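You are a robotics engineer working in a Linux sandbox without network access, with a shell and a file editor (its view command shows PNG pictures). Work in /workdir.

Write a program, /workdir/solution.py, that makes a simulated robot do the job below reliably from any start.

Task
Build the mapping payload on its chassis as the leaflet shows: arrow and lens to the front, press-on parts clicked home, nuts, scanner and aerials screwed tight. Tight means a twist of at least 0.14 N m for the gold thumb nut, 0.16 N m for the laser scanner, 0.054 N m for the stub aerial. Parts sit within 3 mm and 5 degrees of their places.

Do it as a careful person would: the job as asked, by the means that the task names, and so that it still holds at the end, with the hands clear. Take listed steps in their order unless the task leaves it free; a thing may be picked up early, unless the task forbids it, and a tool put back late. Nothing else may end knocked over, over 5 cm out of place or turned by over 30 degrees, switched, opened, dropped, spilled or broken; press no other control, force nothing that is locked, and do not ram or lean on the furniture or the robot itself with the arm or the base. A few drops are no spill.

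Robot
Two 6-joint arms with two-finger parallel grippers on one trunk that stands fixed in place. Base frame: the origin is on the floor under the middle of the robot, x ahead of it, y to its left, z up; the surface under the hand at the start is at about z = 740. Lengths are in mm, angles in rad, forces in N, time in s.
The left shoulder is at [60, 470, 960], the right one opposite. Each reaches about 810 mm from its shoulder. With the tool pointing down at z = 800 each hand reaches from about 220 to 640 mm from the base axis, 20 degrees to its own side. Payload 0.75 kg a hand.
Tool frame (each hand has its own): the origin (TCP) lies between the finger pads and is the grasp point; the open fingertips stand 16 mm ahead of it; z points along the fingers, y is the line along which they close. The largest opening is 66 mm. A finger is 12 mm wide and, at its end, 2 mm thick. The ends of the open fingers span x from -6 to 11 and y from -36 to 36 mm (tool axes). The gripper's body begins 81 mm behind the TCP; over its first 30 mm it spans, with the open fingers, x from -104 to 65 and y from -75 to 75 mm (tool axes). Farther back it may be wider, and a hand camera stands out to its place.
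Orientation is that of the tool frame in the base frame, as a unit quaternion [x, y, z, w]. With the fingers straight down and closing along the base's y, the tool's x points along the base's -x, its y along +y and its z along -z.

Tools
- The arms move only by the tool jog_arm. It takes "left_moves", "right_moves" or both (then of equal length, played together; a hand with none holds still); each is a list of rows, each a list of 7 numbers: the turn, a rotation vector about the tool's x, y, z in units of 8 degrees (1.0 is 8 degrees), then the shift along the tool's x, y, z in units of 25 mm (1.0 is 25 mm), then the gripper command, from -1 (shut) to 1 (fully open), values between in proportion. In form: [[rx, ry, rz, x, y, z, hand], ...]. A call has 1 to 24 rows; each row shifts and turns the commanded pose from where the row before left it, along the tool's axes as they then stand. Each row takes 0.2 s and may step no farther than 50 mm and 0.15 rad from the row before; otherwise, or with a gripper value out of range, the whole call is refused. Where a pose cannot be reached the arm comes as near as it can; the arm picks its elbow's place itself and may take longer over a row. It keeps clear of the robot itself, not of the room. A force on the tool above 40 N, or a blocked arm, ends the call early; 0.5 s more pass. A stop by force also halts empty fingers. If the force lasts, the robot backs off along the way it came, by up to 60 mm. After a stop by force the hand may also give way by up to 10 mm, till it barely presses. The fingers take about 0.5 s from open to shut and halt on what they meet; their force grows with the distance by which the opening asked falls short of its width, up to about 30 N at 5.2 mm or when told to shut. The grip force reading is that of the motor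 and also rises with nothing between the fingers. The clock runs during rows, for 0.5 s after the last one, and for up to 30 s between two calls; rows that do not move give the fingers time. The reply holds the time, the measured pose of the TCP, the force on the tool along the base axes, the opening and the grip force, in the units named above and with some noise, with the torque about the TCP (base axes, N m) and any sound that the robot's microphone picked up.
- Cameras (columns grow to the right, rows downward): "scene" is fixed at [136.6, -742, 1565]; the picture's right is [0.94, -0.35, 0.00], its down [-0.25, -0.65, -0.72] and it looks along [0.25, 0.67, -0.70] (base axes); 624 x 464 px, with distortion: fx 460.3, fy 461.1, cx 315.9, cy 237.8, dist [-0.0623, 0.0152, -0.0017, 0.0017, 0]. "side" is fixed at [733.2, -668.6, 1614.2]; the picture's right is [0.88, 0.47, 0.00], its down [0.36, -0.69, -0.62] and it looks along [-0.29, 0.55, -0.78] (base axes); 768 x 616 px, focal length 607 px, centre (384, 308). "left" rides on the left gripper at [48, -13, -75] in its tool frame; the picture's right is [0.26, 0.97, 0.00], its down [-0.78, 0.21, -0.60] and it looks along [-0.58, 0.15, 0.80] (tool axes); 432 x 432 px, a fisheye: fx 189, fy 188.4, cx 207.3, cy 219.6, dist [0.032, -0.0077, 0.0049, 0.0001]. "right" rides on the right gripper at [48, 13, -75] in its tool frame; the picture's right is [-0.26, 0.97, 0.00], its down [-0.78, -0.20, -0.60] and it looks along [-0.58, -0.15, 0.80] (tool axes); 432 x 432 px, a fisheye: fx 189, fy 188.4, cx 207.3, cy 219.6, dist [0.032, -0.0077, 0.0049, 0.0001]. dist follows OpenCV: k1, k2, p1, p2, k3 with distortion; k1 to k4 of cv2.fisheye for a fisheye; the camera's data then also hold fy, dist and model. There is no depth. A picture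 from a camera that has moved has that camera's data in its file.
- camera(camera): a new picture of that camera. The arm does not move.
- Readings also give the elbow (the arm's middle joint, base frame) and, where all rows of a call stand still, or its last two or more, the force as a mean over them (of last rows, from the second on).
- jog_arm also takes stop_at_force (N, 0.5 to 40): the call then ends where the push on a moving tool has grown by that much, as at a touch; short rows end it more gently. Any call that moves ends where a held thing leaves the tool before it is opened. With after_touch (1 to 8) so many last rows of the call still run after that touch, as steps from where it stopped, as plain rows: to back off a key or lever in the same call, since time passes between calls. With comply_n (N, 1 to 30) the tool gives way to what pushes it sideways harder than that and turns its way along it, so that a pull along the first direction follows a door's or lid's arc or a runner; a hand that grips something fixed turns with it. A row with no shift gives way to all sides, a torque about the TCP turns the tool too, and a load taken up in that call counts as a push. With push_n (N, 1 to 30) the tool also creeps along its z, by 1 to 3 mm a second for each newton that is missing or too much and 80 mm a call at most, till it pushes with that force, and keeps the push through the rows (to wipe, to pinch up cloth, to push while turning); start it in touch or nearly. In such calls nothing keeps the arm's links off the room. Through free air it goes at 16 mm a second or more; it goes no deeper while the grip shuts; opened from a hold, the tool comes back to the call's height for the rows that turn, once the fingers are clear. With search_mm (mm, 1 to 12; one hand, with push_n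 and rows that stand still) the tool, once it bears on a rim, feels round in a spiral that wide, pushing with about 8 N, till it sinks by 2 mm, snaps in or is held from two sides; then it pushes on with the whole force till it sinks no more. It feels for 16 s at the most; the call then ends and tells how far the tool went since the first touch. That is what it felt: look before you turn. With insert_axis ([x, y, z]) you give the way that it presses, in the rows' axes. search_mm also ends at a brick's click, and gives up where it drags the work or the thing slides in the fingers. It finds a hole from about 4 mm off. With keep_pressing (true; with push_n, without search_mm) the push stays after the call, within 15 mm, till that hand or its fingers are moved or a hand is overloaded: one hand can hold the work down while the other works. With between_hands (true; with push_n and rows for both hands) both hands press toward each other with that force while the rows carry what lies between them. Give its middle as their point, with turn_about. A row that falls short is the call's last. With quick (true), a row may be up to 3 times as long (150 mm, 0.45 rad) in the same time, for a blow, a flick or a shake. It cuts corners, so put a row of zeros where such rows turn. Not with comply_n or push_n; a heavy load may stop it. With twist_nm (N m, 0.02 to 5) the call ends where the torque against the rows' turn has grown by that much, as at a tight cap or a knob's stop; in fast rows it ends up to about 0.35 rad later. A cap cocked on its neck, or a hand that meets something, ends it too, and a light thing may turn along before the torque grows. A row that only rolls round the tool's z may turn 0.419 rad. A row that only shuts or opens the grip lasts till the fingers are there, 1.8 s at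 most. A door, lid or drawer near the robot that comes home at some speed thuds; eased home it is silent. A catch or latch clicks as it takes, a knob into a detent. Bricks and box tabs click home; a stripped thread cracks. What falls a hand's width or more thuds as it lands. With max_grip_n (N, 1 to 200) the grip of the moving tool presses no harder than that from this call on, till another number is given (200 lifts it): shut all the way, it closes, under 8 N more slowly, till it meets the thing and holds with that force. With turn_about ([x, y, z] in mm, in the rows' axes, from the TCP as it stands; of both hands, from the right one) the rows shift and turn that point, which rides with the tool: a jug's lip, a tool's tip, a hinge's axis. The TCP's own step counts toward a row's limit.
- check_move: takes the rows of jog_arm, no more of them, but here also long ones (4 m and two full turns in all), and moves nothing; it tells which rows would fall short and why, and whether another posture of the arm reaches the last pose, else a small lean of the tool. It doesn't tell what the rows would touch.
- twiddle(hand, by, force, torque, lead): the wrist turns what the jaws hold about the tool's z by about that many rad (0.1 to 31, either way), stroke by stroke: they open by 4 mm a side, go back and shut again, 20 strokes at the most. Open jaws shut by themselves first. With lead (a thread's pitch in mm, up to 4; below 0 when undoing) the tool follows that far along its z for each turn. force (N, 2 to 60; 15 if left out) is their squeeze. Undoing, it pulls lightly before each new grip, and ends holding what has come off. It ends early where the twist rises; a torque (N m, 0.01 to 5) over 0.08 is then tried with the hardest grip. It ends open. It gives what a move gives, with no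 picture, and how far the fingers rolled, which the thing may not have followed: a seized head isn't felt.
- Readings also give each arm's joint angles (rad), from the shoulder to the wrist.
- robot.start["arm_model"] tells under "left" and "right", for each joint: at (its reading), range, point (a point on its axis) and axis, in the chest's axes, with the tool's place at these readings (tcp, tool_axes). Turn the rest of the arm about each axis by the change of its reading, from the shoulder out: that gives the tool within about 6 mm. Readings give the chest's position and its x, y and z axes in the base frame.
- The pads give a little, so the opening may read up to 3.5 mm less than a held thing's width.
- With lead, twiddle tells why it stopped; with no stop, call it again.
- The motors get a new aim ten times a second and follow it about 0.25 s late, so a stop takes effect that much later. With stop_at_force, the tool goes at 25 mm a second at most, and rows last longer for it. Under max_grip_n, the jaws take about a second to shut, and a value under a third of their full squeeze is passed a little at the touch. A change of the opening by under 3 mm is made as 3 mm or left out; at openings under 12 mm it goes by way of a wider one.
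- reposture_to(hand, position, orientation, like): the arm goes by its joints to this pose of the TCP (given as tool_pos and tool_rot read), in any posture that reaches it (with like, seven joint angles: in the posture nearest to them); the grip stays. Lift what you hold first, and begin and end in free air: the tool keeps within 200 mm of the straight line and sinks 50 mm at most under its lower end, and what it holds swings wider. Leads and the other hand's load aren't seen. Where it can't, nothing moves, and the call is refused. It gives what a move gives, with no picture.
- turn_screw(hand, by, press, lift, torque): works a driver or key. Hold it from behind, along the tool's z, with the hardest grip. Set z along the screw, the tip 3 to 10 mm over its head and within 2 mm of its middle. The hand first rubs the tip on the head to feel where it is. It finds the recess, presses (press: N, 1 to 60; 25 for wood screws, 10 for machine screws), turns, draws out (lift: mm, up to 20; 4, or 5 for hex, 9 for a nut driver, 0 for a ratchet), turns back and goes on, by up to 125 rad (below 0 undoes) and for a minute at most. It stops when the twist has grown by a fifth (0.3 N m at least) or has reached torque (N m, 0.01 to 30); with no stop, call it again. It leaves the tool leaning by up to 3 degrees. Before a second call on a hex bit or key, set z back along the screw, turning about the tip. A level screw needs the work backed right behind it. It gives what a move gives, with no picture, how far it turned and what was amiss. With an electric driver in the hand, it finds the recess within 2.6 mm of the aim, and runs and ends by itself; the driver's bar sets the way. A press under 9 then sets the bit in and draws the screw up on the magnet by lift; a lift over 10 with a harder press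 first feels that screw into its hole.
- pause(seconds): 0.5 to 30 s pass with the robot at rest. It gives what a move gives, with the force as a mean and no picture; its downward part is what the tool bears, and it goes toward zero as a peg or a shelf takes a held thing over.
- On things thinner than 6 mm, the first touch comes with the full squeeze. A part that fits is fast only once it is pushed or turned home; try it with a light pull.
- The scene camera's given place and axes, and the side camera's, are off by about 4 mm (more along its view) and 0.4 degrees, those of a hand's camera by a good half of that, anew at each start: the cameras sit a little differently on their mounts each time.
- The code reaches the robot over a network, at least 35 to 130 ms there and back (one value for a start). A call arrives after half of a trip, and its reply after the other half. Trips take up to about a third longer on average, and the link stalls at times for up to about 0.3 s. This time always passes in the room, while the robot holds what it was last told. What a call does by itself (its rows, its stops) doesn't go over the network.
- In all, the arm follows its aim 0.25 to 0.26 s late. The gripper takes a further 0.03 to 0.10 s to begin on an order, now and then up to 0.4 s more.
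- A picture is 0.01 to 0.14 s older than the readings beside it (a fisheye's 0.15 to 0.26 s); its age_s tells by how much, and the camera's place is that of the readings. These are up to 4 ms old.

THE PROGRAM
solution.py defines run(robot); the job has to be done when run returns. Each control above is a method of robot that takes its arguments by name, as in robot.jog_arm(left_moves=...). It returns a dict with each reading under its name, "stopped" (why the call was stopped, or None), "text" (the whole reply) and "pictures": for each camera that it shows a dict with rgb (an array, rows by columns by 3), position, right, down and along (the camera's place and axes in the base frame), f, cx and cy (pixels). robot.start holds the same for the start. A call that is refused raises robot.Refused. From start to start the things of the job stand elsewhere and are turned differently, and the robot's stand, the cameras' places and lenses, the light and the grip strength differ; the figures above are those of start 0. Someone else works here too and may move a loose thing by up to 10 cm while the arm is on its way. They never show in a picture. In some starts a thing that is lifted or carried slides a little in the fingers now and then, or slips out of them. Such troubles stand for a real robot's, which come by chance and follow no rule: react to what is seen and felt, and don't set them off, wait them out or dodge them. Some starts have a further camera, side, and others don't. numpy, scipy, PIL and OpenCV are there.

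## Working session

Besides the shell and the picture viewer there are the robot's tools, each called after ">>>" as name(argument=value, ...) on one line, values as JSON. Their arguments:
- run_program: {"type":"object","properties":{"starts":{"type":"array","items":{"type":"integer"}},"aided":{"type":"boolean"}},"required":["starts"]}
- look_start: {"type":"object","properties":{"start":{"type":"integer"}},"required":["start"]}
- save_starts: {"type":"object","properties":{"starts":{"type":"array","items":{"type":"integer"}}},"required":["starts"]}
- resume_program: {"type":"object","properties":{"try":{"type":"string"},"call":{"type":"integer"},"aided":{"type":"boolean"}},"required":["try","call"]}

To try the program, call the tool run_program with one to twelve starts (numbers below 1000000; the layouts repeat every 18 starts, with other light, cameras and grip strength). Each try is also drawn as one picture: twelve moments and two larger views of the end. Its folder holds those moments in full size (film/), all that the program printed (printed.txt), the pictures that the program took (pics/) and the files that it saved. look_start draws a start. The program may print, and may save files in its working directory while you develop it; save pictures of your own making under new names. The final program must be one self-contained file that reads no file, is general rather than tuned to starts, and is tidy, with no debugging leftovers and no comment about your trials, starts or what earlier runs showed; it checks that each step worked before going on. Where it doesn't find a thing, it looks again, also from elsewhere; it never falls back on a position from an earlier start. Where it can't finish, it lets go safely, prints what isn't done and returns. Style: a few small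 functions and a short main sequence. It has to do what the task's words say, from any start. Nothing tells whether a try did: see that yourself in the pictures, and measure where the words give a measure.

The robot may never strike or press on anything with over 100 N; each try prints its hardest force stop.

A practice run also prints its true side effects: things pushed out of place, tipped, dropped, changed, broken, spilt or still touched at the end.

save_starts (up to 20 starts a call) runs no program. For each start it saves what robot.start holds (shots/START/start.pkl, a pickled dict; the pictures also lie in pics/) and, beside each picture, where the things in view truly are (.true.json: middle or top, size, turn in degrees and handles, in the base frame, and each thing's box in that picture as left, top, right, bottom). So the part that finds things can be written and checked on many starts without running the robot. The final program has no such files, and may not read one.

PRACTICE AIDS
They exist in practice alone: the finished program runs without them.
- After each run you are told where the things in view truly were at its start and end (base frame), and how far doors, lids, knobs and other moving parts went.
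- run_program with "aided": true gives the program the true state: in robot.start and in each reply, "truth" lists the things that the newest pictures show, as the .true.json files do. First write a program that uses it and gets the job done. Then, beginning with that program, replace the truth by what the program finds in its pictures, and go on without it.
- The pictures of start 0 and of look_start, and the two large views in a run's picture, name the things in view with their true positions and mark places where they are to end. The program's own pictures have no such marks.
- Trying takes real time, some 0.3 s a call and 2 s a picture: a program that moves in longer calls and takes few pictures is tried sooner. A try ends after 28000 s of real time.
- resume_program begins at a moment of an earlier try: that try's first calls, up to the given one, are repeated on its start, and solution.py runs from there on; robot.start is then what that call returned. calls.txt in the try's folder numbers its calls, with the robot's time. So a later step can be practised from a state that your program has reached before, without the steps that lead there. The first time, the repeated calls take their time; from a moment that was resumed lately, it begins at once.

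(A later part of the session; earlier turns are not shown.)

>>> run_program(starts=[306,307,308,309,310,311,313,314,317,318,319,321], aided=true)

```text
start 306: the program ran to its end; ended at 2551 s after 1635 calls; force stops 0; side effects: none; picture: runs/049_start306/film.png
truly, at the start (base frame, mm): sensor deck middle [596.0, 382.0, 779.0], turned 176.0 degrees; red heat sink middle [701.0, 282.0, 749.0], turned 84.0 degrees; orange motion sensor middle [409.0, 74.0, 750.0], turned 35.0 degrees; blue bridge middle [611.0, -342.0, 767.0], turned 112.0 degrees; blue damper middle [461.0, 256.0, 748.0], turned 61.0 degrees; blue damper middle [345.0, 76.0, 748.0], turned -128.0 degrees; blue damper middle [366.0, -8.0, 748.0], turned 154.0 degrees; blue damper middle [425.0, -153.0, 748.0], turned 68.0 degrees; computer board middle [295.0, 274.0, 748.0], turned -167.0 degrees; small fan middle [565.0, 511.0, 746.0], turned 76.0 degrees; white camera middle [646.0, -216.0, 751.0], turned -41.0 degrees; gold thumb nut middle [474.0, -240.0, 746.0], turned -82.0 degrees; gold thumb nut middle [393.0, -316.0, 746.0], turned -82.0 degrees; laser scanner middle [492.0, -461.0, 766.0], turned -62.0 degrees; red data drive middle [265.0, -179.0, 746.0], turned 53.0 degrees; stub aerial middle [522.0, -301.0, 787.0], turned -90.0 degrees
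truly, at the end (base frame, mm): sensor deck middle [505.0, 0.0, 814.0], turned -90.0 degrees; red heat sink middle [505.0, 0.0, 805.0], turned 90.0 degrees; orange motion sensor middle [505.0, 78.0, 796.0], turned -90.0 degrees; blue bridge middle [505.0, 0.0, 813.0], turned -90.0 degrees; blue damper middle [524.0, 96.0, 777.0], turned 120.0 degrees; blue damper middle [486.0, 96.0, 777.0], turned 76.0 degrees; blue damper middle [486.0, -96.0, 777.0], turned -97.0 degrees; blue damper middle [524.0, -96.0, 777.0], turned -95.0 degrees; computer board middle [505.0, 0.0, 795.0], turned -90.0 degrees; small fan middle [505.0, 0.0, 816.0], turned -90.0 degrees; white camera middle [497.0, -78.0, 801.0], turned -90.0 degrees; gold thumb nut middle [505.0, -56.0, 839.0], turned 22.0 degrees; gold thumb nut middle [505.0, 56.0, 839.0], turned -62.0 degrees; laser scanner middle [505.0, 0.0, 858.0], turned -46.0 degrees; red data drive middle [451.0, 0.0, 788.0], turned 91.0 degrees; stub aerial middle [563.0, 62.0, 810.0], turned -36.0 degrees
setbacks [] clicks 0 cpu 116

start 307: the program ran to its end; ended at 2846 s after 1802 calls; force stops 0; side effects: none; picture: runs/049_start307/film.png
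truly, at the start (base frame, mm): sensor deck middle [564.0, 70.0, 779.0], turned -6.0 degrees; red heat sink middle [469.0, 446.0, 749.0], turned 113.0 degrees; orange motion sensor middle [430.0, 233.0, 750.0], turned 6.0 degrees; blue bridge middle [377.0, -148.0, 767.0], turned 67.0 degrees; blue damper middle [384.0, -50.0, 748.0], turned -142.0 degrees; blue damper middle [436.0, 357.0, 748.0], turned -174.0 degrees; blue damper middle [349.0, 279.0, 748.0], turned -82.0 degrees; blue damper middle [364.0, 103.0, 748.0], turned 94.0 degrees; computer board middle [685.0, 318.0, 748.0], turned 123.0 degrees; small fan middle [524.0, 155.0, 746.0], turned -169.0 degrees; white camera middle [673.0, -276.0, 751.0], turned 106.0 degrees; gold thumb nut middle [557.0, -257.0, 746.0], turned -92.0 degrees; gold thumb nut middle [338.0, -292.0, 746.0], turned -78.0 degrees; laser scanner middle [489.0, -527.0, 766.0], turned -106.0 degrees; red data drive middle [350.0, -382.0, 746.0], turned 132.0 degrees; stub aerial middle [522.0, -351.0, 787.0], turned -90.0 degrees
truly, at the end (base frame, mm): sensor deck middle [505.0, -50.0, 814.0], turned -90.0 degrees; red heat sink middle [505.0, -50.0, 805.0], turned 90.0 degrees; orange motion sensor middle [505.0, 29.0, 796.0], turned -90.0 degrees; blue bridge middle [505.0, -50.0, 813.0], turned -90.0 degrees; blue damper middle [486.0, 46.0, 777.0], turned 150.0 degrees; blue damper middle [486.0, -146.0, 777.0], turned -5.0 degrees; blue damper middle [524.0, -146.0, 777.0], turned 42.0 degrees; blue damper middle [524.0, 46.0, 777.0], turned 90.0 degrees; computer board middle [505.0, -50.0, 795.0], turned 90.0 degrees; small fan middle [505.0, -50.0, 816.0], turned 180.0 degrees; white camera middle [497.0, -128.0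, 801.0], turned -89.0 degrees; gold thumb nut middle [505.0, -106.0, 839.0], turned 49.0 degrees; gold thumb nut middle [505.0, 6.0, 839.0], turned -1.0 degrees; laser scanner middle [505.0, -50.0, 858.0], turned -121.0 degrees; red data drive middle [451.0, -50.0, 788.0], turned 90.0 degrees; stub aerial middle [563.0, 12.0, 810.0], turned -179.0 degrees
setbacks [] clicks 0 cpu 126

start 308: the program ran to its end; ended at 2416 s after 1568 calls; force stops 0; side effects: none; picture: runs/049_start308/film.png
truly, at the start (base frame, mm): sensor deck middle [559.0, 369.0, 779.0], turned 92.0 degrees; red heat sink middle [270.0, 201.0, 749.0], turned -88.0 degrees; orange motion sensor middle [477.0, 432.0, 750.0], turned 46.0 degrees; blue bridge middle [515.0, -225.0, 767.0], turned -17.0 degrees; blue damper middle [604.0, 188.0, 748.0], turned -56.0 degrees; blue damper middle [316.0, 40.0, 748.0], turned -49.0 degrees; blue damper middle [226.0, 288.0, 748.0], turned -71.0 degrees; blue damper middle [575.0, -96.0, 748.0], turned 69.0 degrees; computer board middle [448.0, 141.0, 748.0], turned -138.0 degrees; small fan middle [473.0, 236.0, 746.0], turned -163.0 degrees; white camera middle [384.0, -285.0, 751.0], turned -112.0 degrees; gold thumb nut middle [317.0, -286.0, 746.0], turned -103.0 degrees; gold thumb nut middle [331.0, -359.0, 746.0], turned 157.0 degrees; laser scanner middle [529.0, -458.0, 766.0], turned -96.0 degrees; red data drive middle [240.0, -28.0, 746.0], turned 117.0 degrees; stub aerial middle [472.0, -351.0, 787.0], turned -90.0 degrees
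truly, at the end (base frame, mm): sensor deck middle [455.0, -50.0, 814.0], turned -90.0 degrees; red heat sink middle [455.0, -51.0, 805.0], turned 90.0 degrees; orange motion sensor middle [455.0, 28.0, 796.0], turned -90.0 degrees; blue bridge middle [455.0, -50.0, 813.0], turned 90.0 degrees; blue damper middle [474.0, -146.0, 777.0], turned 57.0 degrees; blue damper middle [474.0, 46.0, 777.0], turned 94.0 degrees; blue damper middle [436.0, -146.0, 777.0], turned 156.0 degrees; blue damper middle [436.0, 46.0, 777.0], turned 131.0 degrees; computer board middle [455.0, -50.0, 795.0], turned -90.0 degrees; small fan middle [455.0, -51.0, 816.0], turned 180.0 degrees; white camera middle [447.0, -128.0, 801.0], turned -89.0 degrees; gold thumb nut middle [455.0, -106.0, 839.0], turned 5.0 degrees; gold thumb nut middle [455.0, 6.0, 839.0], turned -80.0 degrees; laser scanner middle [455.0, -50.0, 858.0], turned -6.0 degrees; red data drive middle [401.0, -50.0, 788.0], turned 90.0 degrees; stub aerial middle [513.0, 12.0, 810.0], turned -131.0 degrees
Setback: the damper is not where it was.
setbacks [('damper', 1)] clicks 0 cpu 117

start 309: the program ran to its end; ended at 3051 s after 1952 calls; force stops 0; side effects: none; picture: runs/049_start309/film.png
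truly, at the start (base frame, mm): sensor deck middle [699.0, 217.0, 780.0], turned -103.0 degrees; red heat sink middle [425.0, 144.0, 749.0], turned 92.0 degrees; orange motion sensor middle [593.0, 242.0, 750.0], turned -127.0 degrees; blue bridge middle [639.0, -205.0, 767.0], turned 111.0 degrees; blue damper middle [387.0, 248.0, 748.0], turned 62.0 degrees; blue damper middle [373.0, 75.0, 748.0], turned -79.0 degrees; blue damper middle [349.0, 8.0, 748.0], turned 141.0 degrees; blue damper middle [449.0, -39.0, 748.0], turned 56.0 degrees; computer board middle [493.0, 253.0, 748.0], turned -99.0 degrees; small fan middle [440.0, 472.0, 746.0], turned 31.0 degrees; white camera middle [412.0, -290.0, 751.0], turned 78.0 degrees; gold thumb nut middle [483.0, -237.0, 746.0], turned -118.0 degrees; gold thumb nut middle [462.0, -388.0, 746.0], turned -91.0 degrees; laser scanner middle [558.0, -437.0, 766.0], turned -92.0 degrees; red data drive middle [394.0, -181.0, 746.0], turned 173.0 degrees; stub aerial middle [572.0, -301.0, 787.0], turned -90.0 degrees
truly, at the end (base frame, mm): sensor deck middle [555.0, 1.0, 814.0], turned -90.0 degrees; red heat sink middle [555.0, 0.0, 805.0], turned 90.0 degrees; orange motion sensor middle [555.0, 79.0, 796.0], turned -90.0 degrees; blue bridge middle [555.0, 1.0, 813.0], turned 90.0 degrees; blue damper middle [536.0, -96.0, 777.0], turned -134.0 degrees; blue damper middle [536.0, 96.0, 777.0], turned 169.0 degrees; blue damper middle [574.0, -96.0, 777.0], turned -114.0 degrees; blue damper middle [574.0, 96.0, 777.0], turned 104.0 degrees; computer board middle [555.0, 1.0, 795.0], turned -90.0 degrees; small fan middle [555.0, 0.0, 816.0], turned 90.0 degrees; white camera middle [547.0, -78.0, 801.0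], turned -89.0 degrees; gold thumb nut middle [555.0, -55.0, 839.0], turned -159.0 degrees; gold thumb nut middle [555.0, 57.0, 839.0], turned 32.0 degrees; laser scanner middle [555.0, 1.0, 858.0], turned -78.0 degrees; red data drive middle [501.0, 0.0, 788.0], turned 90.0 degrees; stub aerial middle [613.0, 62.0, 810.0], turned -165.0 degrees
Setback: the damper is not where it was.
setbacks [('damper', 1)] clicks 0 cpu 129

start 310: the program ran to its end; ended at 2531 s after 1694 calls; force stops 0; side effects: none; picture: runs/049_start310/film.png
truly, at the start (base frame, mm): sensor deck middle [601.0, 413.0, 780.0], turned 104.0 degrees; red heat sink middle [299.0, 46.0, 749.0], turned -67.0 degrees; orange motion sensor middle [433.0, 177.0, 750.0], turned 42.0 degrees; blue bridge middle [605.0, -198.0, 767.0], turned 15.0 degrees; blue damper middle [248.0, 115.0, 748.0], turned 93.0 degrees; blue damper middle [383.0, 193.0, 748.0], turned -128.0 degrees; blue damper middle [474.0, 162.0, 748.0], turned -79.0 degrees; blue damper middle [353.0, -23.0, 748.0], turned 70.0 degrees; computer board middle [421.0, 278.0, 748.0], turned 91.0 degrees; small fan middle [433.0, 360.0, 746.0], turned 145.0 degrees; white camera middle [292.0, -371.0, 751.0], turned 159.0 degrees; gold thumb nut middle [573.0, -291.0, 746.0], turned -115.0 degrees; gold thumb nut middle [437.0, -343.0, 746.0], turned -127.0 degrees; laser scanner middle [556.0, -424.0, 766.0], turned -93.0 degrees; red data drive middle [474.0, -166.0, 746.0], turned 43.0 degrees; stub aerial middle [522.0, -301.0, 787.0], turned -90.0 degrees
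truly, at the end (base frame, mm): sensor deck middle [505.0, 0.0, 814.0], turned -90.0 degrees; red heat sink middle [505.0, -1.0, 805.0], turned -91.0 degrees; orange motion sensor middle [505.0, 78.0, 796.0], turned -90.0 degrees; blue bridge middle [505.0, 0.0, 813.0], turned 90.0 degrees; blue damper middle [486.0, -96.0, 777.0], turned -75.0 degrees; blue damper middle [486.0, 96.0, 777.0], turned 101.0 degrees; blue damper middle [524.0, 96.0, 777.0], turned 137.0 degrees; blue damper middle [524.0, -96.0, 777.0], turned -104.0 degrees; computer board middle [505.0, 0.0, 795.0], turned 90.0 degrees; small fan middle [505.0, -1.0, 816.0], turned 0.0 degrees; white camera middle [497.0, -79.0, 801.0], turned -89.0 degrees; gold thumb nut middle [505.0, -56.0, 839.0], turned -160.0 degrees; gold thumb nut middle [505.0, 56.0, 839.0], turned -134.0 degrees; laser scanner middle [505.0, 0.0, 858.0], turned -64.0 degrees; red data drive middle [451.0, 0.0, 788.0], turned 90.0 degrees; stub aerial middle [563.0, 62.0, 810.0], turned -68.0 degrees
setbacks [] clicks 0 cpu 117

start 311: the program ran to its end; ended at 4203 s after 2996 calls; force stops 7, the hardest at 58 N; side effects: none; picture: runs/049_start311/film.png
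truly, at the start (base frame, mm): sensor deck middle [631.0, 209.0, 774.0], turned -177.0 degrees; red heat sink middle [307.0, 165.0, 749.0], turned -165.0 degrees; orange motion sensor middle [383.0, 324.0, 750.0], turned -22.0 degrees; blue bridge middle [580.0, -388.0, 767.0], turned 177.0 degrees; blue damper middle [563.0, 376.0, 748.0], turned -157.0 degrees; blue damper middle [479.0, 286.0, 748.0], turned 4.0 degrees; blue damper middle [353.0, 283.0, 748.0], turned 11.0 degrees; blue damper middle [286.0, -111.0, 748.0], turned -52.0 degrees; computer board middle [304.0, 4.0, 748.0], turned -106.0 degrees; small fan middle [591.0, 463.0, 746.0], turned 144.0 degrees; white camera middle [547.0, -208.0, 751.0], turned 30.0 degrees; gold thumb nut middle [431.0, -270.0, 746.0], turned -97.0 degrees; gold thumb nut middle [337.0, -372.0, 746.0], turned -96.0 degrees; laser scanner middle [496.0, -502.0, 766.0], turned -126.0 degrees; red data drive middle [373.0, -248.0, 746.0], turned 0.0 degrees; stub aerial middle [472.0, -351.0, 787.0], turned -90.0 degrees
truly, at the end (base frame, mm): sensor deck middle [455.0, -50.0, 814.0], turned -90.0 degrees; red heat sink middle [455.0, -50.0, 805.0], turned -90.0 degrees; orange motion sensor middle [455.0, 29.0, 796.0], turned -90.0 degrees; blue bridge middle [455.0, -51.0, 813.0], turned -90.0 degrees; blue damper middle [436.0, -146.0, 777.0], turned 141.0 degrees; blue damper middle [474.0, 46.0, 777.0], turned 115.0 degrees; blue damper middle [474.0, -146.0, 777.0], turned -75.0 degrees; blue damper middle [436.0, 46.0, 777.0], turned -122.0 degrees; computer board middle [455.0, -50.0, 795.0], turned -90.0 degrees; small fan middle [455.0, -50.0, 816.0], turned 0.0 degrees; white camera middle [447.0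, -128.0, 801.0], turned -91.0 degrees; gold thumb nut middle [455.0, 6.0, 839.0], turned 173.0 degrees; gold thumb nut middle [455.0, -106.0, 839.0], turned -7.0 degrees; laser scanner middle [455.0, -51.0, 858.0], turned 115.0 degrees; red data drive middle [401.0, -50.0, 788.0], turned 91.0 degrees; stub aerial middle [513.0, 12.0, 810.0], turned -136.0 degrees
Setback: the damper is not where it was.
Setback: the camera slipped out of the fingers.
Setback: the scanner slipped out of the fingers.
Setback: the marker does not click.
Setback: the marker does not go in.
Setback: the marker does not click.
Setback: the marker does not click.
Setback: the marker does not click.
Setback: the marker does not click.
Setback: the marker does not click.
Setback: the marker lies askew in the fingers.
Setback: the marker does not click.
Setback: the marker does not click.
Setback: the marker does not click.
Setback: the marker does not click.
Setback: the marker does not click.
Setback: the left arm was held up.
Setback: the marker does not click.
Setback: the marker does not click.
Setback: the marker does not click.
setbacks [('scanner', 1), ('camera', 1), ('damper', 1), ('marker', 13), ('marker', 4)] clicks 0 cpu 205

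start 313: the program ran to its end; ended at 2485 s after 1607 calls; force stops 0; side effects: none; picture: runs/049_start313/film.png
truly, at the start (base frame, mm): sensor deck middle [599.0, 397.0, 779.0], turned 92.0 degrees; red heat sink middle [595.0, 152.0, 749.0], turned 77.0 degrees; orange motion sensor middle [415.0, 222.0, 750.0], turned -8.0 degrees; blue bridge middle [583.0, -105.0, 767.0], turned -150.0 degrees; blue damper middle [305.0, 509.0, 748.0], turned -104.0 degrees; blue damper middle [397.0, 508.0, 748.0], turned -32.0 degrees; blue damper middle [511.0, 536.0, 748.0], turned -68.0 degrees; blue damper middle [574.0, 222.0, 748.0], turned -179.0 degrees; computer board middle [334.0, 294.0, 748.0], turned -140.0 degrees; small fan middle [472.0, 262.0, 746.0], turned -124.0 degrees; white camera middle [685.0, -231.0, 751.0], turned -100.0 degrees; gold thumb nut middle [443.0, -147.0, 746.0], turned -96.0 degrees; gold thumb nut middle [353.0, -288.0, 746.0], turned -122.0 degrees; laser scanner middle [446.0, -405.0, 766.0], turned -61.0 degrees; red data drive middle [315.0, -18.0, 746.0], turned 169.0 degrees; stub aerial middle [472.0, -251.0, 787.0], turned -90.0 degrees
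truly, at the end (base frame, mm): sensor deck middle [455.0, 50.0, 814.0], turned -90.0 degrees; red heat sink middle [455.0, 50.0, 805.0], turned 90.0 degrees; orange motion sensor middle [455.0, 130.0, 796.0], turned -90.0 degrees; blue bridge middle [455.0, 50.0, 813.0], turned -90.0 degrees; blue damper middle [474.0, -46.0, 777.0], turned -71.0 degrees; blue damper middle [436.0, 146.0, 777.0], turned 60.0 degrees; blue damper middle [436.0, -46.0, 777.0], turned 76.0 degrees; blue damper middle [474.0, 146.0, 777.0], turned 106.0 degrees; computer board middle [455.0, 50.0, 795.0], turned -91.0 degrees; small fan middle [455.0, 50.0, 816.0], turned 90.0 degrees; white camera middle [447.0, -27.0, 801.0], turned -90.0 degrees; gold thumb nut middle [455.0, -6.0, 839.0], turned 111.0 degrees; gold thumb nut middle [455.0, 106.0, 839.0], turned 27.0 degrees; laser scanner middle [455.0, 50.0, 858.0], turned 45.0 degrees; red data drive middle [401.0, 50.0, 788.0], turned 89.0 degrees; stub aerial middle [513.0, 112.0, 810.0], turned 90.0 degrees
setbacks [] clicks 0 cpu 123

start 314: the program ran to its end; ended at 2735 s after 1789 calls; force stops 0; side effects: none; picture: runs/049_start314/film.png
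truly, at the start (base frame, mm): sensor deck middle [528.0, 402.0, 783.0], turned 92.0 degrees; red heat sink middle [424.0, 345.0, 749.0], turned 40.0 degrees; orange motion sensor middle [342.0, 450.0, 750.0], turned -161.0 degrees; blue bridge middle [714.0, -199.0, 767.0], turned 96.0 degrees; blue damper middle [421.0, 257.0, 748.0], turned -148.0 degrees; blue damper middle [316.0, 79.0, 748.0], turned 31.0 degrees; blue damper middle [345.0, -62.0, 748.0], turned 153.0 degrees; blue damper middle [337.0, 28.0, 748.0], turned -119.0 degrees; computer board middle [573.0, 122.0, 748.0], turned -62.0 degrees; small fan middle [629.0, 325.0, 746.0], turned 52.0 degrees; white camera middle [585.0, -204.0, 751.0], turned -148.0 degrees; gold thumb nut middle [437.0, -113.0, 746.0], turned -77.0 degrees; gold thumb nut middle [534.0, -326.0, 746.0], turned 24.0 degrees; laser scanner middle [330.0, -317.0, 766.0], turned -115.0 degrees; red data drive middle [411.0, -196.0, 746.0], turned -174.0 degrees; stub aerial middle [472.0, -251.0, 787.0], turned -90.0 degrees
truly, at the end (base frame, mm): sensor deck middle [455.0, 50.0, 814.0], turned -90.0 degrees; red heat sink middle [455.0, 50.0, 805.0], turned 90.0 degrees; orange motion sensor middle [455.0, 129.0, 796.0], turned -90.0 degrees; blue bridge middle [455.0, 50.0, 813.0], turned 90.0 degrees; blue damper middle [474.0, 146.0, 777.0], turned 74.0 degrees; blue damper middle [436.0, 146.0, 777.0], turned 82.0 degrees; blue damper middle [474.0, -46.0, 777.0], turned -125.0 degrees; blue damper middle [436.0, -46.0, 777.0], turned -147.0 degrees; computer board middle [455.0, 50.0, 795.0], turned -90.0 degrees; small fan middle [455.0, 50.0, 816.0], turned 0.0 degrees; white camera middle [447.0, -28.0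, 801.0], turned -90.0 degrees; gold thumb nut middle [455.0, 106.0, 839.0], turned -102.0 degrees; gold thumb nut middle [455.0, -6.0, 839.0], turned -16.0 degrees; laser scanner middle [455.0, 50.0, 858.0], turned -119.0 degrees; red data drive middle [401.0, 50.0, 788.0], turned 90.0 degrees; stub aerial middle [513.0, 112.0, 810.0], turned 87.0 degrees
Setback: the damper lies askew in the fingers.
setbacks [('damper', 1)] clicks 0 cpu 127

start 317: the program ran to its end; ended at 2322 s after 1569 calls; force stops 0; side effects: none; picture: runs/049_start317/film.png
truly, at the start (base frame, mm): sensor deck middle [619.0, 170.0, 780.0], turned -42.0 degrees; red heat sink middle [431.0, 30.0, 749.0], turned 9.0 degrees; orange motion sensor middle [290.0, 63.0, 750.0], turned -26.0 degrees; blue bridge middle [604.0, -391.0, 767.0], turned -54.0 degrees; blue damper middle [293.0, 105.0, 748.0], turned 20.0 degrees; blue damper middle [523.0, -2.0, 748.0], turned -64.0 degrees; blue damper middle [410.0, 141.0, 748.0], turned 70.0 degrees; blue damper middle [288.0, -199.0, 748.0], turned 160.0 degrees; computer board middle [357.0, 254.0, 748.0], turned 120.0 degrees; small fan middle [580.0, -31.0, 746.0], turned -50.0 degrees; white camera middle [510.0, -599.0, 751.0], turned 90.0 degrees; gold thumb nut middle [302.0, -407.0, 746.0], turned -58.0 degrees; gold thumb nut middle [438.0, -390.0, 746.0], turned -84.0 degrees; laser scanner middle [333.0, -478.0, 766.0], turned -96.0 degrees; red data drive middle [389.0, -356.0, 746.0], turned 6.0 degrees; stub aerial middle [472.0, -451.0, 787.0], turned -90.0 degrees
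truly, at the end (base frame, mm): sensor deck middle [455.0, -150.0, 814.0], turned -90.0 degrees; red heat sink middle [455.0, -150.0, 805.0], turned 90.0 degrees; orange motion sensor middle [455.0, -72.0, 796.0], turned -90.0 degrees; blue bridge middle [455.0, -150.0, 813.0], turned 90.0 degrees; blue damper middle [436.0, -246.0, 777.0], turned -118.0 degrees; blue damper middle [474.0, -54.0, 777.0], turned 81.0 degrees; blue damper middle [436.0, -54.0, 777.0], turned 123.0 degrees; blue damper middle [474.0, -246.0, 777.0], turned -105.0 degrees; computer board middle [455.0, -150.0, 795.0], turned -90.0 degrees; small fan middle [455.0, -150.0, 816.0], turned 0.0 degrees; white camera middle [447.0, -228.0, 801.0], turned -90.0 degrees; gold thumb nut middle [455.0, -94.0, 839.0], turned 137.0 degrees; gold thumb nut middle [455.0, -206.0, 839.0], turned 18.0 degrees; laser scanner middle [455.0, -150.0, 858.0], turned 82.0 degrees; red data drive middle [401.0, -150.0, 788.0], turned 90.0 degrees; stub aerial middle [513.0, -88.0, 810.0], turned -31.0 degrees
Setback: the damper is not yet home.
setbacks [('damper', 1)] clicks 0 cpu 120

start 318: the program ran to its end; ended at 2636 s after 1769 calls; force stops 0; side effects: none; picture: runs/049_start318/film.png
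truly, at the start (base frame, mm): sensor deck middle [626.0, 202.0, 783.0], turned 64.0 degrees; red heat sink middle [279.0, 225.0, 749.0], turned 36.0 degrees; orange motion sensor middle [485.0, 280.0, 750.0], turned 94.0 degrees; blue bridge middle [624.0, -293.0, 767.0], turned 17.0 degrees; blue damper middle [377.0, 120.0, 748.0], turned 7.0 degrees; blue damper middle [396.0, 29.0, 748.0], turned 29.0 degrees; blue damper middle [445.0, 424.0, 748.0], turned -117.0 degrees; blue damper middle [422.0, 207.0, 748.0], turned -93.0 degrees; computer board middle [385.0, -100.0, 748.0], turned 3.0 degrees; small fan middle [318.0, 452.0, 746.0], turned -38.0 degrees; white camera middle [620.0, -20.0, 751.0], turned -116.0 degrees; gold thumb nut middle [429.0, -223.0, 746.0], turned -94.0 degrees; gold thumb nut middle [398.0, -362.0, 746.0], turned -122.0 degrees; laser scanner middle [502.0, -434.0, 766.0], turned -72.0 degrees; red data drive middle [293.0, -157.0, 746.0], turned -11.0 degrees; stub aerial middle [522.0, -301.0, 787.0], turned -90.0 degrees
truly, at the end (base frame, mm): sensor deck middle [505.0, 0.0, 814.0], turned -90.0 degrees; red heat sink middle [505.0, -1.0, 805.0], turned 91.0 degrees; orange motion sensor middle [504.0, 78.0, 796.0], turned -90.0 degrees; blue bridge middle [504.0, 0.0, 813.0], turned 90.0 degrees; blue damper middle [486.0, 96.0, 777.0], turned 105.0 degrees; blue damper middle [524.0, 96.0, 777.0], turned 99.0 degrees; blue damper middle [486.0, -96.0, 777.0], turned -6.0 degrees; blue damper middle [524.0, -96.0, 777.0], turned 28.0 degrees; computer board middle [505.0, 0.0, 795.0], turned 90.0 degrees; small fan middle [505.0, -1.0, 816.0], turned 1.0 degrees; white camera middle [497.0, -78.0, 801.0], turned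 -89.0 degrees; gold thumb nut middle [505.0, 56.0, 839.0], turned -5.0 degrees; gold thumb nut middle [505.0, -56.0, 839.0], turned 156.0 degrees; laser scanner middle [504.0, 0.0, 858.0], turned -60.0 degrees; red data drive middle [451.0, 0.0, 788.0], turned 91.0 degrees; stub aerial middle [563.0, 62.0, 810.0], turned -173.0 degrees
Setback: the camera lies askew in the fingers.
Setback: the fingers do not get round the aerial.
Setback: the fingers do not get round the aerial.
setbacks [('camera', 1), ('aerial', 2)] clicks 0 cpu 129

start 319: the program ran to its end; ended at 2274 s after 1477 calls; force stops 0; side effects: none; picture: runs/049_start319/film.png
truly, at the start (base frame, mm): sensor deck middle [550.0, 235.0, 783.0], turned -90.0 degrees; red heat sink middle [338.0, -56.0, 749.0], turned 63.0 degrees; orange motion sensor middle [445.0, 420.0, 750.0], turned -5.0 degrees; blue bridge middle [567.0, -165.0, 767.0], turned -82.0 degrees; blue damper middle [324.0, 86.0, 748.0], turned -132.0 degrees; blue damper middle [366.0, 208.0, 748.0], turned 82.0 degrees; blue damper middle [399.0, 131.0, 748.0], turned -154.0 degrees; blue damper middle [405.0, 242.0, 748.0], turned 54.0 degrees; computer board middle [375.0, 358.0, 748.0], turned 178.0 degrees; small fan middle [268.0, 323.0, 746.0], turned -15.0 degrees; white camera middle [354.0, -249.0, 751.0], turned -6.0 degrees; gold thumb nut middle [445.0, -278.0, 746.0], turned -61.0 degrees; gold thumb nut middle [318.0, -296.0, 746.0], turned -119.0 degrees; laser scanner middle [283.0, -470.0, 766.0], turned 91.0 degrees; red data drive middle [469.0, -587.0, 746.0], turned -63.0 degrees; stub aerial middle [472.0, -351.0, 787.0], turned -90.0 degrees
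truly, at the end (base frame, mm): sensor deck middle [455.0, -50.0, 814.0], turned -90.0 degrees; red heat sink middle [455.0, -50.0, 805.0], turned 90.0 degrees; orange motion sensor middle [455.0, 28.0, 796.0], turned -90.0 degrees; blue bridge middle [455.0, -50.0, 813.0], turned -90.0 degrees; blue damper middle [436.0, 46.0, 777.0], turned -178.0 degrees; blue damper middle [474.0, -146.0, 777.0], turned -106.0 degrees; blue damper middle [474.0, 46.0, 777.0], turned 64.0 degrees; blue damper middle [436.0, -146.0, 777.0], turned 129.0 degrees; computer board middle [455.0, -50.0, 795.0], turned -90.0 degrees; small fan middle [455.0, -50.0, 816.0], turned 89.0 degrees; white camera middle [447.0, -128.0, 801.0], turned -90.0 degrees; gold thumb nut middle [455.0, 6.0, 839.0], turned -6.0 degrees; gold thumb nut middle [455.0, -106.0, 839.0], turned -51.0 degrees; laser scanner middle [455.0, -50.0, 858.0], turned -105.0 degrees; red data drive middle [401.0, -50.0, 788.0], turned 91.0 degrees; stub aerial middle [513.0, 12.0, 810.0], turned -147.0 degrees
setbacks [] clicks 0 cpu 121

start 321: the program ran to its end; ended at 2427 s after 1600 calls; force stops 0; side effects: none; picture: runs/049_start321/film.png
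truly, at the start (base frame, mm): sensor deck middle [602.0, 95.0, 771.0], turned 80.0 degrees; red heat sink middle [570.0, 364.0, 749.0], turned -95.0 degrees; orange motion sensor middle [388.0, 282.0, 750.0], turned 8.0 degrees; blue bridge middle [457.0, -257.0, 767.0], turned -116.0 degrees; blue damper middle [397.0, 199.0, 748.0], turned 132.0 degrees; blue damper middle [327.0, 19.0, 748.0], turned 173.0 degrees; blue damper middle [608.0, 255.0, 748.0], turned 147.0 degrees; blue damper middle [471.0, 404.0, 748.0], turned 108.0 degrees; computer board middle [272.0, 420.0, 748.0], turned 168.0 degrees; small fan middle [216.0, 297.0, 746.0], turned -149.0 degrees; white camera middle [495.0, -467.0, 751.0], turned -89.0 degrees; gold thumb nut middle [273.0, -314.0, 746.0], turned -18.0 degrees; gold thumb nut middle [399.0, -364.0, 746.0], turned -92.0 degrees; laser scanner middle [298.0, -415.0, 766.0], turned -124.0 degrees; red data drive middle [355.0, -246.0, 746.0], turned 56.0 degrees; stub aerial middle [472.0, -351.0, 787.0], turned -90.0 degrees
truly, at the end (base frame, mm): sensor deck middle [455.0, -50.0, 814.0], turned -90.0 degrees; red heat sink middle [455.0, -51.0, 805.0], turned -90.0 degrees; orange motion sensor middle [455.0, 29.0, 796.0], turned -90.0 degrees; blue bridge middle [455.0, -50.0, 813.0], turned 90.0 degrees; blue damper middle [436.0, 46.0, 777.0], turned 144.0 degrees; blue damper middle [474.0, 46.0, 777.0], turned 92.0 degrees; blue damper middle [474.0, -146.0, 777.0], turned 133.0 degrees; blue damper middle [436.0, -146.0, 777.0], turned 120.0 degrees; computer board middle [455.0, -50.0, 795.0], turned -90.0 degrees; small fan middle [455.0, -51.0, 816.0], turned -90.0 degrees; white camera middle [447.0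, -128.0, 801.0], turned -90.0 degrees; gold thumb nut middle [455.0, 6.0, 839.0], turned -104.0 degrees; gold thumb nut middle [455.0, -106.0, 839.0], turned 29.0 degrees; laser scanner middle [455.0, -50.0, 858.0], turned 116.0 degrees; red data drive middle [401.0, -50.0, 788.0], turned 91.0 degrees; stub aerial middle [513.0, 12.0, 810.0], turned -180.0 degrees
setbacks [] clicks 0 cpu 119
```

```bash
cd /workdir; python3 ends.py 049; grep -n "CHECKPOINT step1[4-7]" runs/049_start311/notes.txt; awk '/CHECKPOINT step15/,/CHECKPOINT step17/' runs/049_start311/notes.txt | grep -v " load \| settle " | cut -c1-230 | head -150
```

```text
577:1268 1970s CHECKPOINT step14 call 1268
603:1318 2033s CHECKPOINT step15 call 1318
961:2146 2994s CHECKPOINT step16 call 2146
1203:2679 3702s CHECKPOINT step17 call 2679
1318 2033s CHECKPOINT step15 call 1318
1325 2043s inspect marker 1.05 
1325 2043s PLAN marker 1.43 left True [ 0.29 -0.5  -0.82] [ 0.57 -0.   -0.82] [394.57  59.68 801.91] 1.00
1338 2064s at marker left miss [ 0.44 -0.65 -0.77]
1341 2068s held 0.52 [ 0.87 -0.1  -1.21 -0.14 -0.46 -0.25] gap 17.30 of 18
1344 2073s look 0.63 0.60 [-3.4  -0.26 33.35] 
1346 2075s look 0.62 0.57 [-5.8  -0.84 14.58] 
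1349 2078s land [1.99 0.09] 0.30
1355 2083s sweep 0.28 (-0.6 0.1 6.3) (-0.5 0.1 6.3) (-0.4 0.2 6.4) (-0.3 0.3 6.4) (0.8 0.5 6.5) (2.0 0.8 6.2) (3.3 0.6 6.2) False False
1358 2086s look 0.62 0.54 [-3.6   0.49 16.26] 
1361 2089s land [1.1  0.71] 0.54
1366 2093s sweep 1.47 (-1.5 2.0 6.5) (-1.5 2.3 6.5) (0.0 2.2 6.5) (0.7 2.3 6.4) (1.2 2.3 6.4) (2.2 2.5 6.5) False False
1369 2096s look 0.62 0.56 [-3.44 -1.36 14.49] 
1372 2099s land [ 0.48 -0.52] -0.50
1377 2103s sweep -0.76 (-2.1 -1.8 5.5) (-2.2 -1.8 5.4) (-1.6 -1.7 5.1) (-1.1 -1.5 5.1) (-0.6 -1.2 4.5) (0.4 -0.4 3.9) False False
1379 2106s sink [1.02 0.7  1.9 ] [-1.69 -0.26 12.29]
1380 2106s look 0.63 0.49 [1.43 0.67 2.05] 
1381 2107s push 6 [-0.24  0.2   0.3 ] [-4.11  2.61 13.81] 0 
1382 2108s push 9 [-0.2   0.19  0.21] [-3.77  4.85 16.32] 0 
1383 2110s push 12 [ 0.01  0.16 -0.  ] [-2.03 -0.52 20.7 ] 0 
1384 2111s push 15 [ 0.1   0.18 -0.18] [-1.59  0.53 23.28] 0 
1385 2113s push 18 [ 0.27  0.25 -0.48] [-1.7   0.76 25.78] 0 
1386 2114s push 21 [ 0.49  0.56 -1.09] [ 1.87 -2.53 27.97] 0 
1387 2115s push 24 [ 0.81  0.79 -1.9 ] [-0.98  3.25 30.26] 0 
1387 2115s SETBACK the marker does not click 
1395 2127s set down [ 1.04 -3.25  3.21 -0.6  -0.48 -0.24]
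1399 2131s lies 0.26 
1407 2142s inspect marker 0.71 
1407 2142s PLAN marker 0.31 left True [-0.  0. -1.] [ 0. -0. -1.] [394.53  59.69 801.91] 1.00
1414 2149s at marker left miss [-0.16 -0.38  0.15]
1417 2152s held 0.48 [ 0.39  0.6  -0.52  1.05 -0.52  0.07] gap 21.40 of 18
1420 2157s look 0.60 0.50 [-6.13  0.92 31.12] 
1422 2158s look 0.61 0.49 [-4.59  0.23 14.6 ] 
1425 2162s land [0.7  0.01] 0.60
1433 2168s sweep 0.02 (-1.9 0.0 6.6) (-1.9 0.0 6.6) (-1.9 0.0 6.6) (-1.7 -0.1 6.3) (-1.0 -0.1 6.3) (-0.3 -0.1 6.2) (0.3 -0.1 6.2) (1.7 -0.3 6.1) (4.2 -0.1 5.3) False False
1436 2171s look 0.60 0.50 [-5.57  1.44 14.22] 
1439 2175s land [2.34 0.82] -0.07
1447 2181s sweep 0.76 (-0.3 2.1 5.9) (-0.4 2.1 6.0) (-0.3 2.0 6.0) (-0.3 2.1 5.9) (-0.2 2.1 6.0) (-0.0 2.0 5.8) (0.2 1.9 5.8) (1.6 1.6 5.6) (2.5 1.3 5.5) False False
1450 2184s look 0.60 0.49 [-4.21 -0.99 13.26] 
1453 2187s land [-1.31 -1.94] 0.04
1456 2190s land [-0.55  1.66] 0.20
1459 2194s land [1.27 0.34] 0.33
1464 2198s sweep -0.72 (-1.3 -0.9 6.3) (-1.4 -1.0 6.4) (-0.5 -1.1 6.2) (-0.1 -1.0 6.0) (0.9 -0.8 5.9) (2.8 -0.7 5.8) False False
1467 2200s look 0.62 0.48 [-4.93  1.13 15.49] 
1470 2204s land [ 2.13 -0.58] 0.27
1479 2211s sweep 0.07 (-1.5 -0.2 6.3) (-1.5 -0.2 6.4) (-1.5 -0.2 6.4) (-1.1 -0.2 6.3) (-0.9 -0.1 6.3) (-0.2 -0.1 6.2) (0.6 -0.3 6.0) (2.2 -0.1 5.9) (3.0 -0.3 5.7) (4.1 -0.2 5.2) False False
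1482 2214s look 0.60 0.51 [-5.19  0.2  13.73] 
1485 2217s land [ 0.7  -0.37] 0.40
1493 2224s sweep -0.60 (-3.0 -0.8 6.4) (-2.9 -0.8 6.4) (-2.9 -0.9 6.4) (-1.4 -1.1 6.5) (-1.2 -1.1 6.5) (0.6 -1.3 6.3) (0.9 -1.3 6.3) (2.1 -1.2 6.0) (3.3 -1.1 6.0) False False
1496 2226s look 0.59 0.51 [-4.71  1.18 15.36] 
1499 2230s land [1.98 0.32] -0.11
1506 2235s sweep 2.37 (-1.3 2.7 5.9) (-1.3 2.8 5.8) (-1.4 2.8 5.9) (-0.9 3.0 5.4) (-0.8 3.3 5.3) (0.3 4.0 5.0) (0.8 4.6 4.6) (2.8 5.8 2.8) False False
1507 2235s look 0.61 0.57 [3.11 5.86 2.96] 
1510 2239s look 0.61 0.56 [-3.01 -3.81 14.52] 
1513 2242s land [0.   0.48] 0.52
1521 2248s sweep -2.70 (-3.3 -1.9 6.5) (-3.3 -2.0 6.6) (-3.0 -1.9 6.4) (-2.8 -1.9 6.5) (-1.4 -2.1 6.5) (-0.0 -1.9 6.4) (0.9 -1.8 6.4) (2.1 -1.8 6.5) (4.0 -2.1 5.6) False False
1522 2250s SETBACK the marker does not go in 
1530 2261s set down [ 1.16 -0.63  1.5  -0.16 -0.29  0.11]
1534 2265s lies 0.50 
1541 2275s inspect marker 0.83 
1541 2275s PLAN marker 0.33 left True [-0.05 -0.17 -0.98] [ 0.17 -0.05 -0.98] [394.52  59.69 801.91] 1.00
1550 2286s at marker left miss [1.61 0.62 0.16]
1553 2289s held 0.48 [-1.22 -0.08 -0.56  0.22 -3.75  0.19] gap 17.00 of 18
1556 2294s look 0.61 0.63 [-6.39  1.39 29.11] 
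1558 2296s look 0.64 0.55 [-3.79  0.75 16.47] 
1561 2299s land [-0.89  0.38] -1.80
1568 2305s sweep -0.17 (-3.5 0.4 4.2) (-3.1 0.4 4.2) (-2.2 0.3 4.3) (-1.3 0.1 4.4) (-0.7 0.1 4.4) (0.8 0.3 4.2) (1.4 0.2 4.2) (2.5 0.1 4.1) False False
1571 2308s look 0.65 0.61 [-5.03  0.25 14.77] 
1574 2311s land [0.41 0.21] -1.39
1580 2316s sweep 1.06 (-2.2 1.5 4.6) (-2.2 1.5 4.6) (-2.0 1.7 4.4) (-1.4 1.7 4.4) (0.4 1.6 4.4) (0.9 1.7 4.3) (3.3 1.7 3.6) False False
1583 2319s look 0.61 0.62 [-4.89 -0.42 15.31] 
1586 2322s land [2.24 0.16] -1.38
1593 2328s sweep -1.40 (-0.4 -1.1 4.6) (-0.3 -1.2 4.6) (-0.3 -1.2 4.6) (-0.3 -1.1 4.6) (0.1 -1.2 4.8) (1.4 -1.2 4.8) (1.9 -1.3 4.7) (3.6 -1.9 3.7) False False
1596 2331s look 0.63 0.61 [-4.67  0.87 14.65] 
1599 2334s land [1.14 0.56] -0.83
1607 2341s sweep -0.08 (-2.5 1.0 5.2) (-2.4 0.9 5.2) (-2.2 0.9 5.1) (-1.0 0.7 4.8) (-0.9 0.7 4.8) (0.4 0.8 4.8) (0.7 0.7 4.9) (2.2 0.8 4.8) (3.8 0.7 3.9) False False
1610 2344s look 0.64 0.62 [-5.3  -2.34 16.48] 
1613 2347s land [ 0.22 -0.04] -0.88
1622 2355s sweep -0.13 (-3.4 -0.5 5.1) (-3.4 -0.5 5.1) (-3.3 -0.4 5.1) (-2.2 -0.5 5.0) (-2.1 -0.5 5.0) (-1.0 -0.2 5.0) (0.8 0.2 4.9) (1.5 0.3 4.8) (2.2 0.2 4.9) (4.0 0.3 3.5) False False
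1625 2358s look 0.62 0.65 [-5.09  2.07 15.5 ] 
1628 2361s land [-0.79 -0.06] -1.56
1633 2365s sweep 2.41 (-4.1 2.3 4.4) (-4.1 2.3 4.4) (-3.9 2.5 4.4) (-3.7 2.6 4.4) (-2.7 3.1 4.7) (-2.2 3.3 4.6) False True
1635 2368s sink [-1.3   4.01  4.6 ] [ 5.97 -6.55  2.4 ]
1636 2368s look 0.61 0.63 [-1.19  3.96  4.4 ] 
1637 2369s push 6 [-0.01  0.36  0.31] [ 2.72 -2.89  0.67] 0 
1638 2371s push 9 [-0.02  0.36  0.18] [ 2.25 -1.71  4.19] 0 
1639 2372s push 12 [-0.01  0.47  0.  ] [ 3.43 -3.34  8.15] 0 
1640 2373s push 15 [ 0.31  0.61 -0.69] [ 5.99 -6.55 14.67] 0 
1641 2375s push 18 [ 0.42  1.65 -1.28] [ 4.91 -4.77 13.69] 0 
1642 2376s push 21 [ 0.58  2.93 -2.4 ] [ 5.17 -4.2  16.08] 0 
1642 2376s SETBACK the marker does not click 
1650 2388s set down [ 1.   -1.05  0.71 -0.14 -0.14 -0.04]
1654 2392s lies 0.55 
1661 2401s inspect marker 0.84 
1661 2401s PLAN marker 1.19 left True [ 0.48  0.2  -0.85] [ 0.41  0.4  -0.82] [394.49  59.69 801.93] 1.00
1670 2410s at marker left miss [ 1.42 -0.67 -0.19]
1673 2414s held 0.54 [ 1.42 -0.05 -1.4  -0.03  0.37  0.39] gap 17.00 of 18
1677 2423s look 0.67 0.59 [-5.86  1.09 30.3 ] 
1679 2425s look 0.66 0.61 [-5.67  0.34 13.74] 
1682 2428s land [ 0.38 -0.39] -1.83
1690 2434s sweep 0.06 (-2.2 -0.4 4.2) (-2.0 -0.4 4.0) (-1.5 -0.7 3.8) (-1.5 -0.7 3.8) (-1.3 -0.6 3.7) (-0.3 0.1 3.8) (0.5 0.5 3.9) (1.8 1.8 3.6) (3.1 2.8 2.6) False False
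1692 2437s sink [3.43 3.54 2.22] [  6.34 -12.82   0.53]
1693 2437s look 0.66 0.65 [3.66 4.   2.28] 
1696 2440s look 0.66 0.63 [-3.96  2.86 17.03] 
1699 2444s land [ 2.07 -0.63] -0.78
1706 2449s sweep 1.26 (-0.5 0.6 5.2) (-0.5 0.6 5.3) (-0.6 0.5 5.3) (-0.3 0.5 5.0) (-0.3 0.4 5.0) (-0.1 0.4 4.8) (0.2 0.3 4.5) (2.4 2.1 3.8) False False
1709 2452s look 0.67 0.64 [-5.69 -1.3  15.6 ] 
1712 2455s land [-2.25 -0.59] -2.02
1715 2458s land [2.35 0.96] -1.02
1720 2462s sweep -1.22 (-0.2 -0.3 5.0) (-0.2 -0.3 5.0) (-0.2 -0.3 5.0) (-0.3 -0.2 4.9) (-0.1 -0.2 4.9) (-0.1 -0.2 5.0) False True
1722 2465s sink [-0.2  -0.11  5.09] [  4.64 -11.5    3.51]
1723 2465s look 0.67 0.63 [0.12 0.39 4.93] 
1724 2467s push 6 [-0.57  0.01  0.49] [  7.14 -14.06   2.71] 0 
1725 2468s push 9 [-0.63  0.16  0.47] [ 3.73 -5.22  4.68] 0 
1726 2469s push 12 [-0.65  0.17  0.46] [ 5.23 -7.54  7.13] 0 
1727 2471s push 15 [-0.71  0.13  0.34] [  6.53 -10.38  11.87] 0 
1728 2472s push 18 [-0.91  0.22  0.13] [ 1.42 -0.47 15.06] 0 
1729 2474s push 21 [-1.03  0.22  0.03] [ 2.54 -2.8  18.39] 0 
1730 2475s push 24 [-1.16  0.37 -0.08] [ 5.78 -8.76 23.51] 0 
1730 2475s SETBACK the marker does not click 
1738 2488s set down [ 1.28 -0.62  0.8   0.11  0.07  0.36]
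1742 2492s lies 0.50 
1749 2500s inspect marker 0.94 
1749 2500s PLAN marker 0.37 left True [-0.02 -0.08 -1.  ] [-0.02 -0.08 -1.  ] [394.49  59.74 801.92] 1.00
1756 2509s at marker left miss [ 0.73 -0.08 -0.14]
1759 2512s held 0.51 [-2.52 -1.16  0.79 -1.04 -2.74 -1.27] gap 20.40 of 18
1762 2516s look 0.61 0.55 [-6.06  0.21 30.16] 
1764 2518s look 0.60 0.57 [-5.11  0.81 13.82] 
1767 2521s land [-0.55  0.18] -1.50
1773 2526s sweep -0.01 (-3.2 0.2 4.5) (-3.1 0.2 4.5) (-2.9 0.2 4.5) (-2.4 0.2 4.4) (-1.1 0.3 4.4) (0.2 0.2 4.4) (2.8 0.2 3.6) False False
1776 2529s look 0.61 0.56 [-4.24  2.25 14.5 ] 
1779 2532s land [-0.32  0.52] -1.81
1783 2536s sweep 1.58 (-2.9 1.8 4.2) (-2.8 1.8 4.1) (-2.9 1.8 4.1) (-2.7 1.8 4.2) (-2.5 1.8 4.1) False True
1785 2538s sink [-2.36  2.11  4.28] [ 4.78 -5.08  0.85]
1786 2538s look 0.58 0.57 [-2.15  2.5   4.  ] 
1787 2540s push 6 [-0.36 -0.25  0.37] [ 7.06 -8.05  2.7 ] 0 
1788 2541s push 9 [-0.51 -0.08  0.43] [ 5.77 -7.31  4.28] 0 
1789 2542s push 12 [-0.28  0.05  0.22] [ 8.44 -9.79 10.03] 0 
1790 2544s push 15 [-0.39  0.16  0.21] [ 2.61 -3.16  9.84] 0 
1791 2545s push 18 [-0.34  0.1   0.08] [ 3.66 -4.82 15.45] 0 
1792 2546s push 21 [-0.37  0.43 -0.02] [ 4.48 -5.62 17.65] 0 
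1793 2548s push 24 [-0.15  1.46 -0.59] [ 6.51 -7.94 19.05] 0 
1793 2548s SETBACK the marker does not click 
1801 2561s set down [ 1.73 -0.89  0.37 -0.06 -0.33  0.46]
1805 2565s lies 0.57 
1812 2575s inspect marker 0.97 
1812 2575s PLAN marker 1.09 left True [ 0.15  0.18 -0.97] [-0.22 -0.79 -0.57] [394.51  59.74 801.92] 1.00
1819 2584s at marker left miss [ 0.85 -0.08 -0.54]
1822 2587s held 0.45 [ 1.45  0.29 -2.65 -0.21  2.29  0.51] gap 17.50 of 18
1825 2592s look 0.61 0.58 [-9.57  4.95 30.93] 
```

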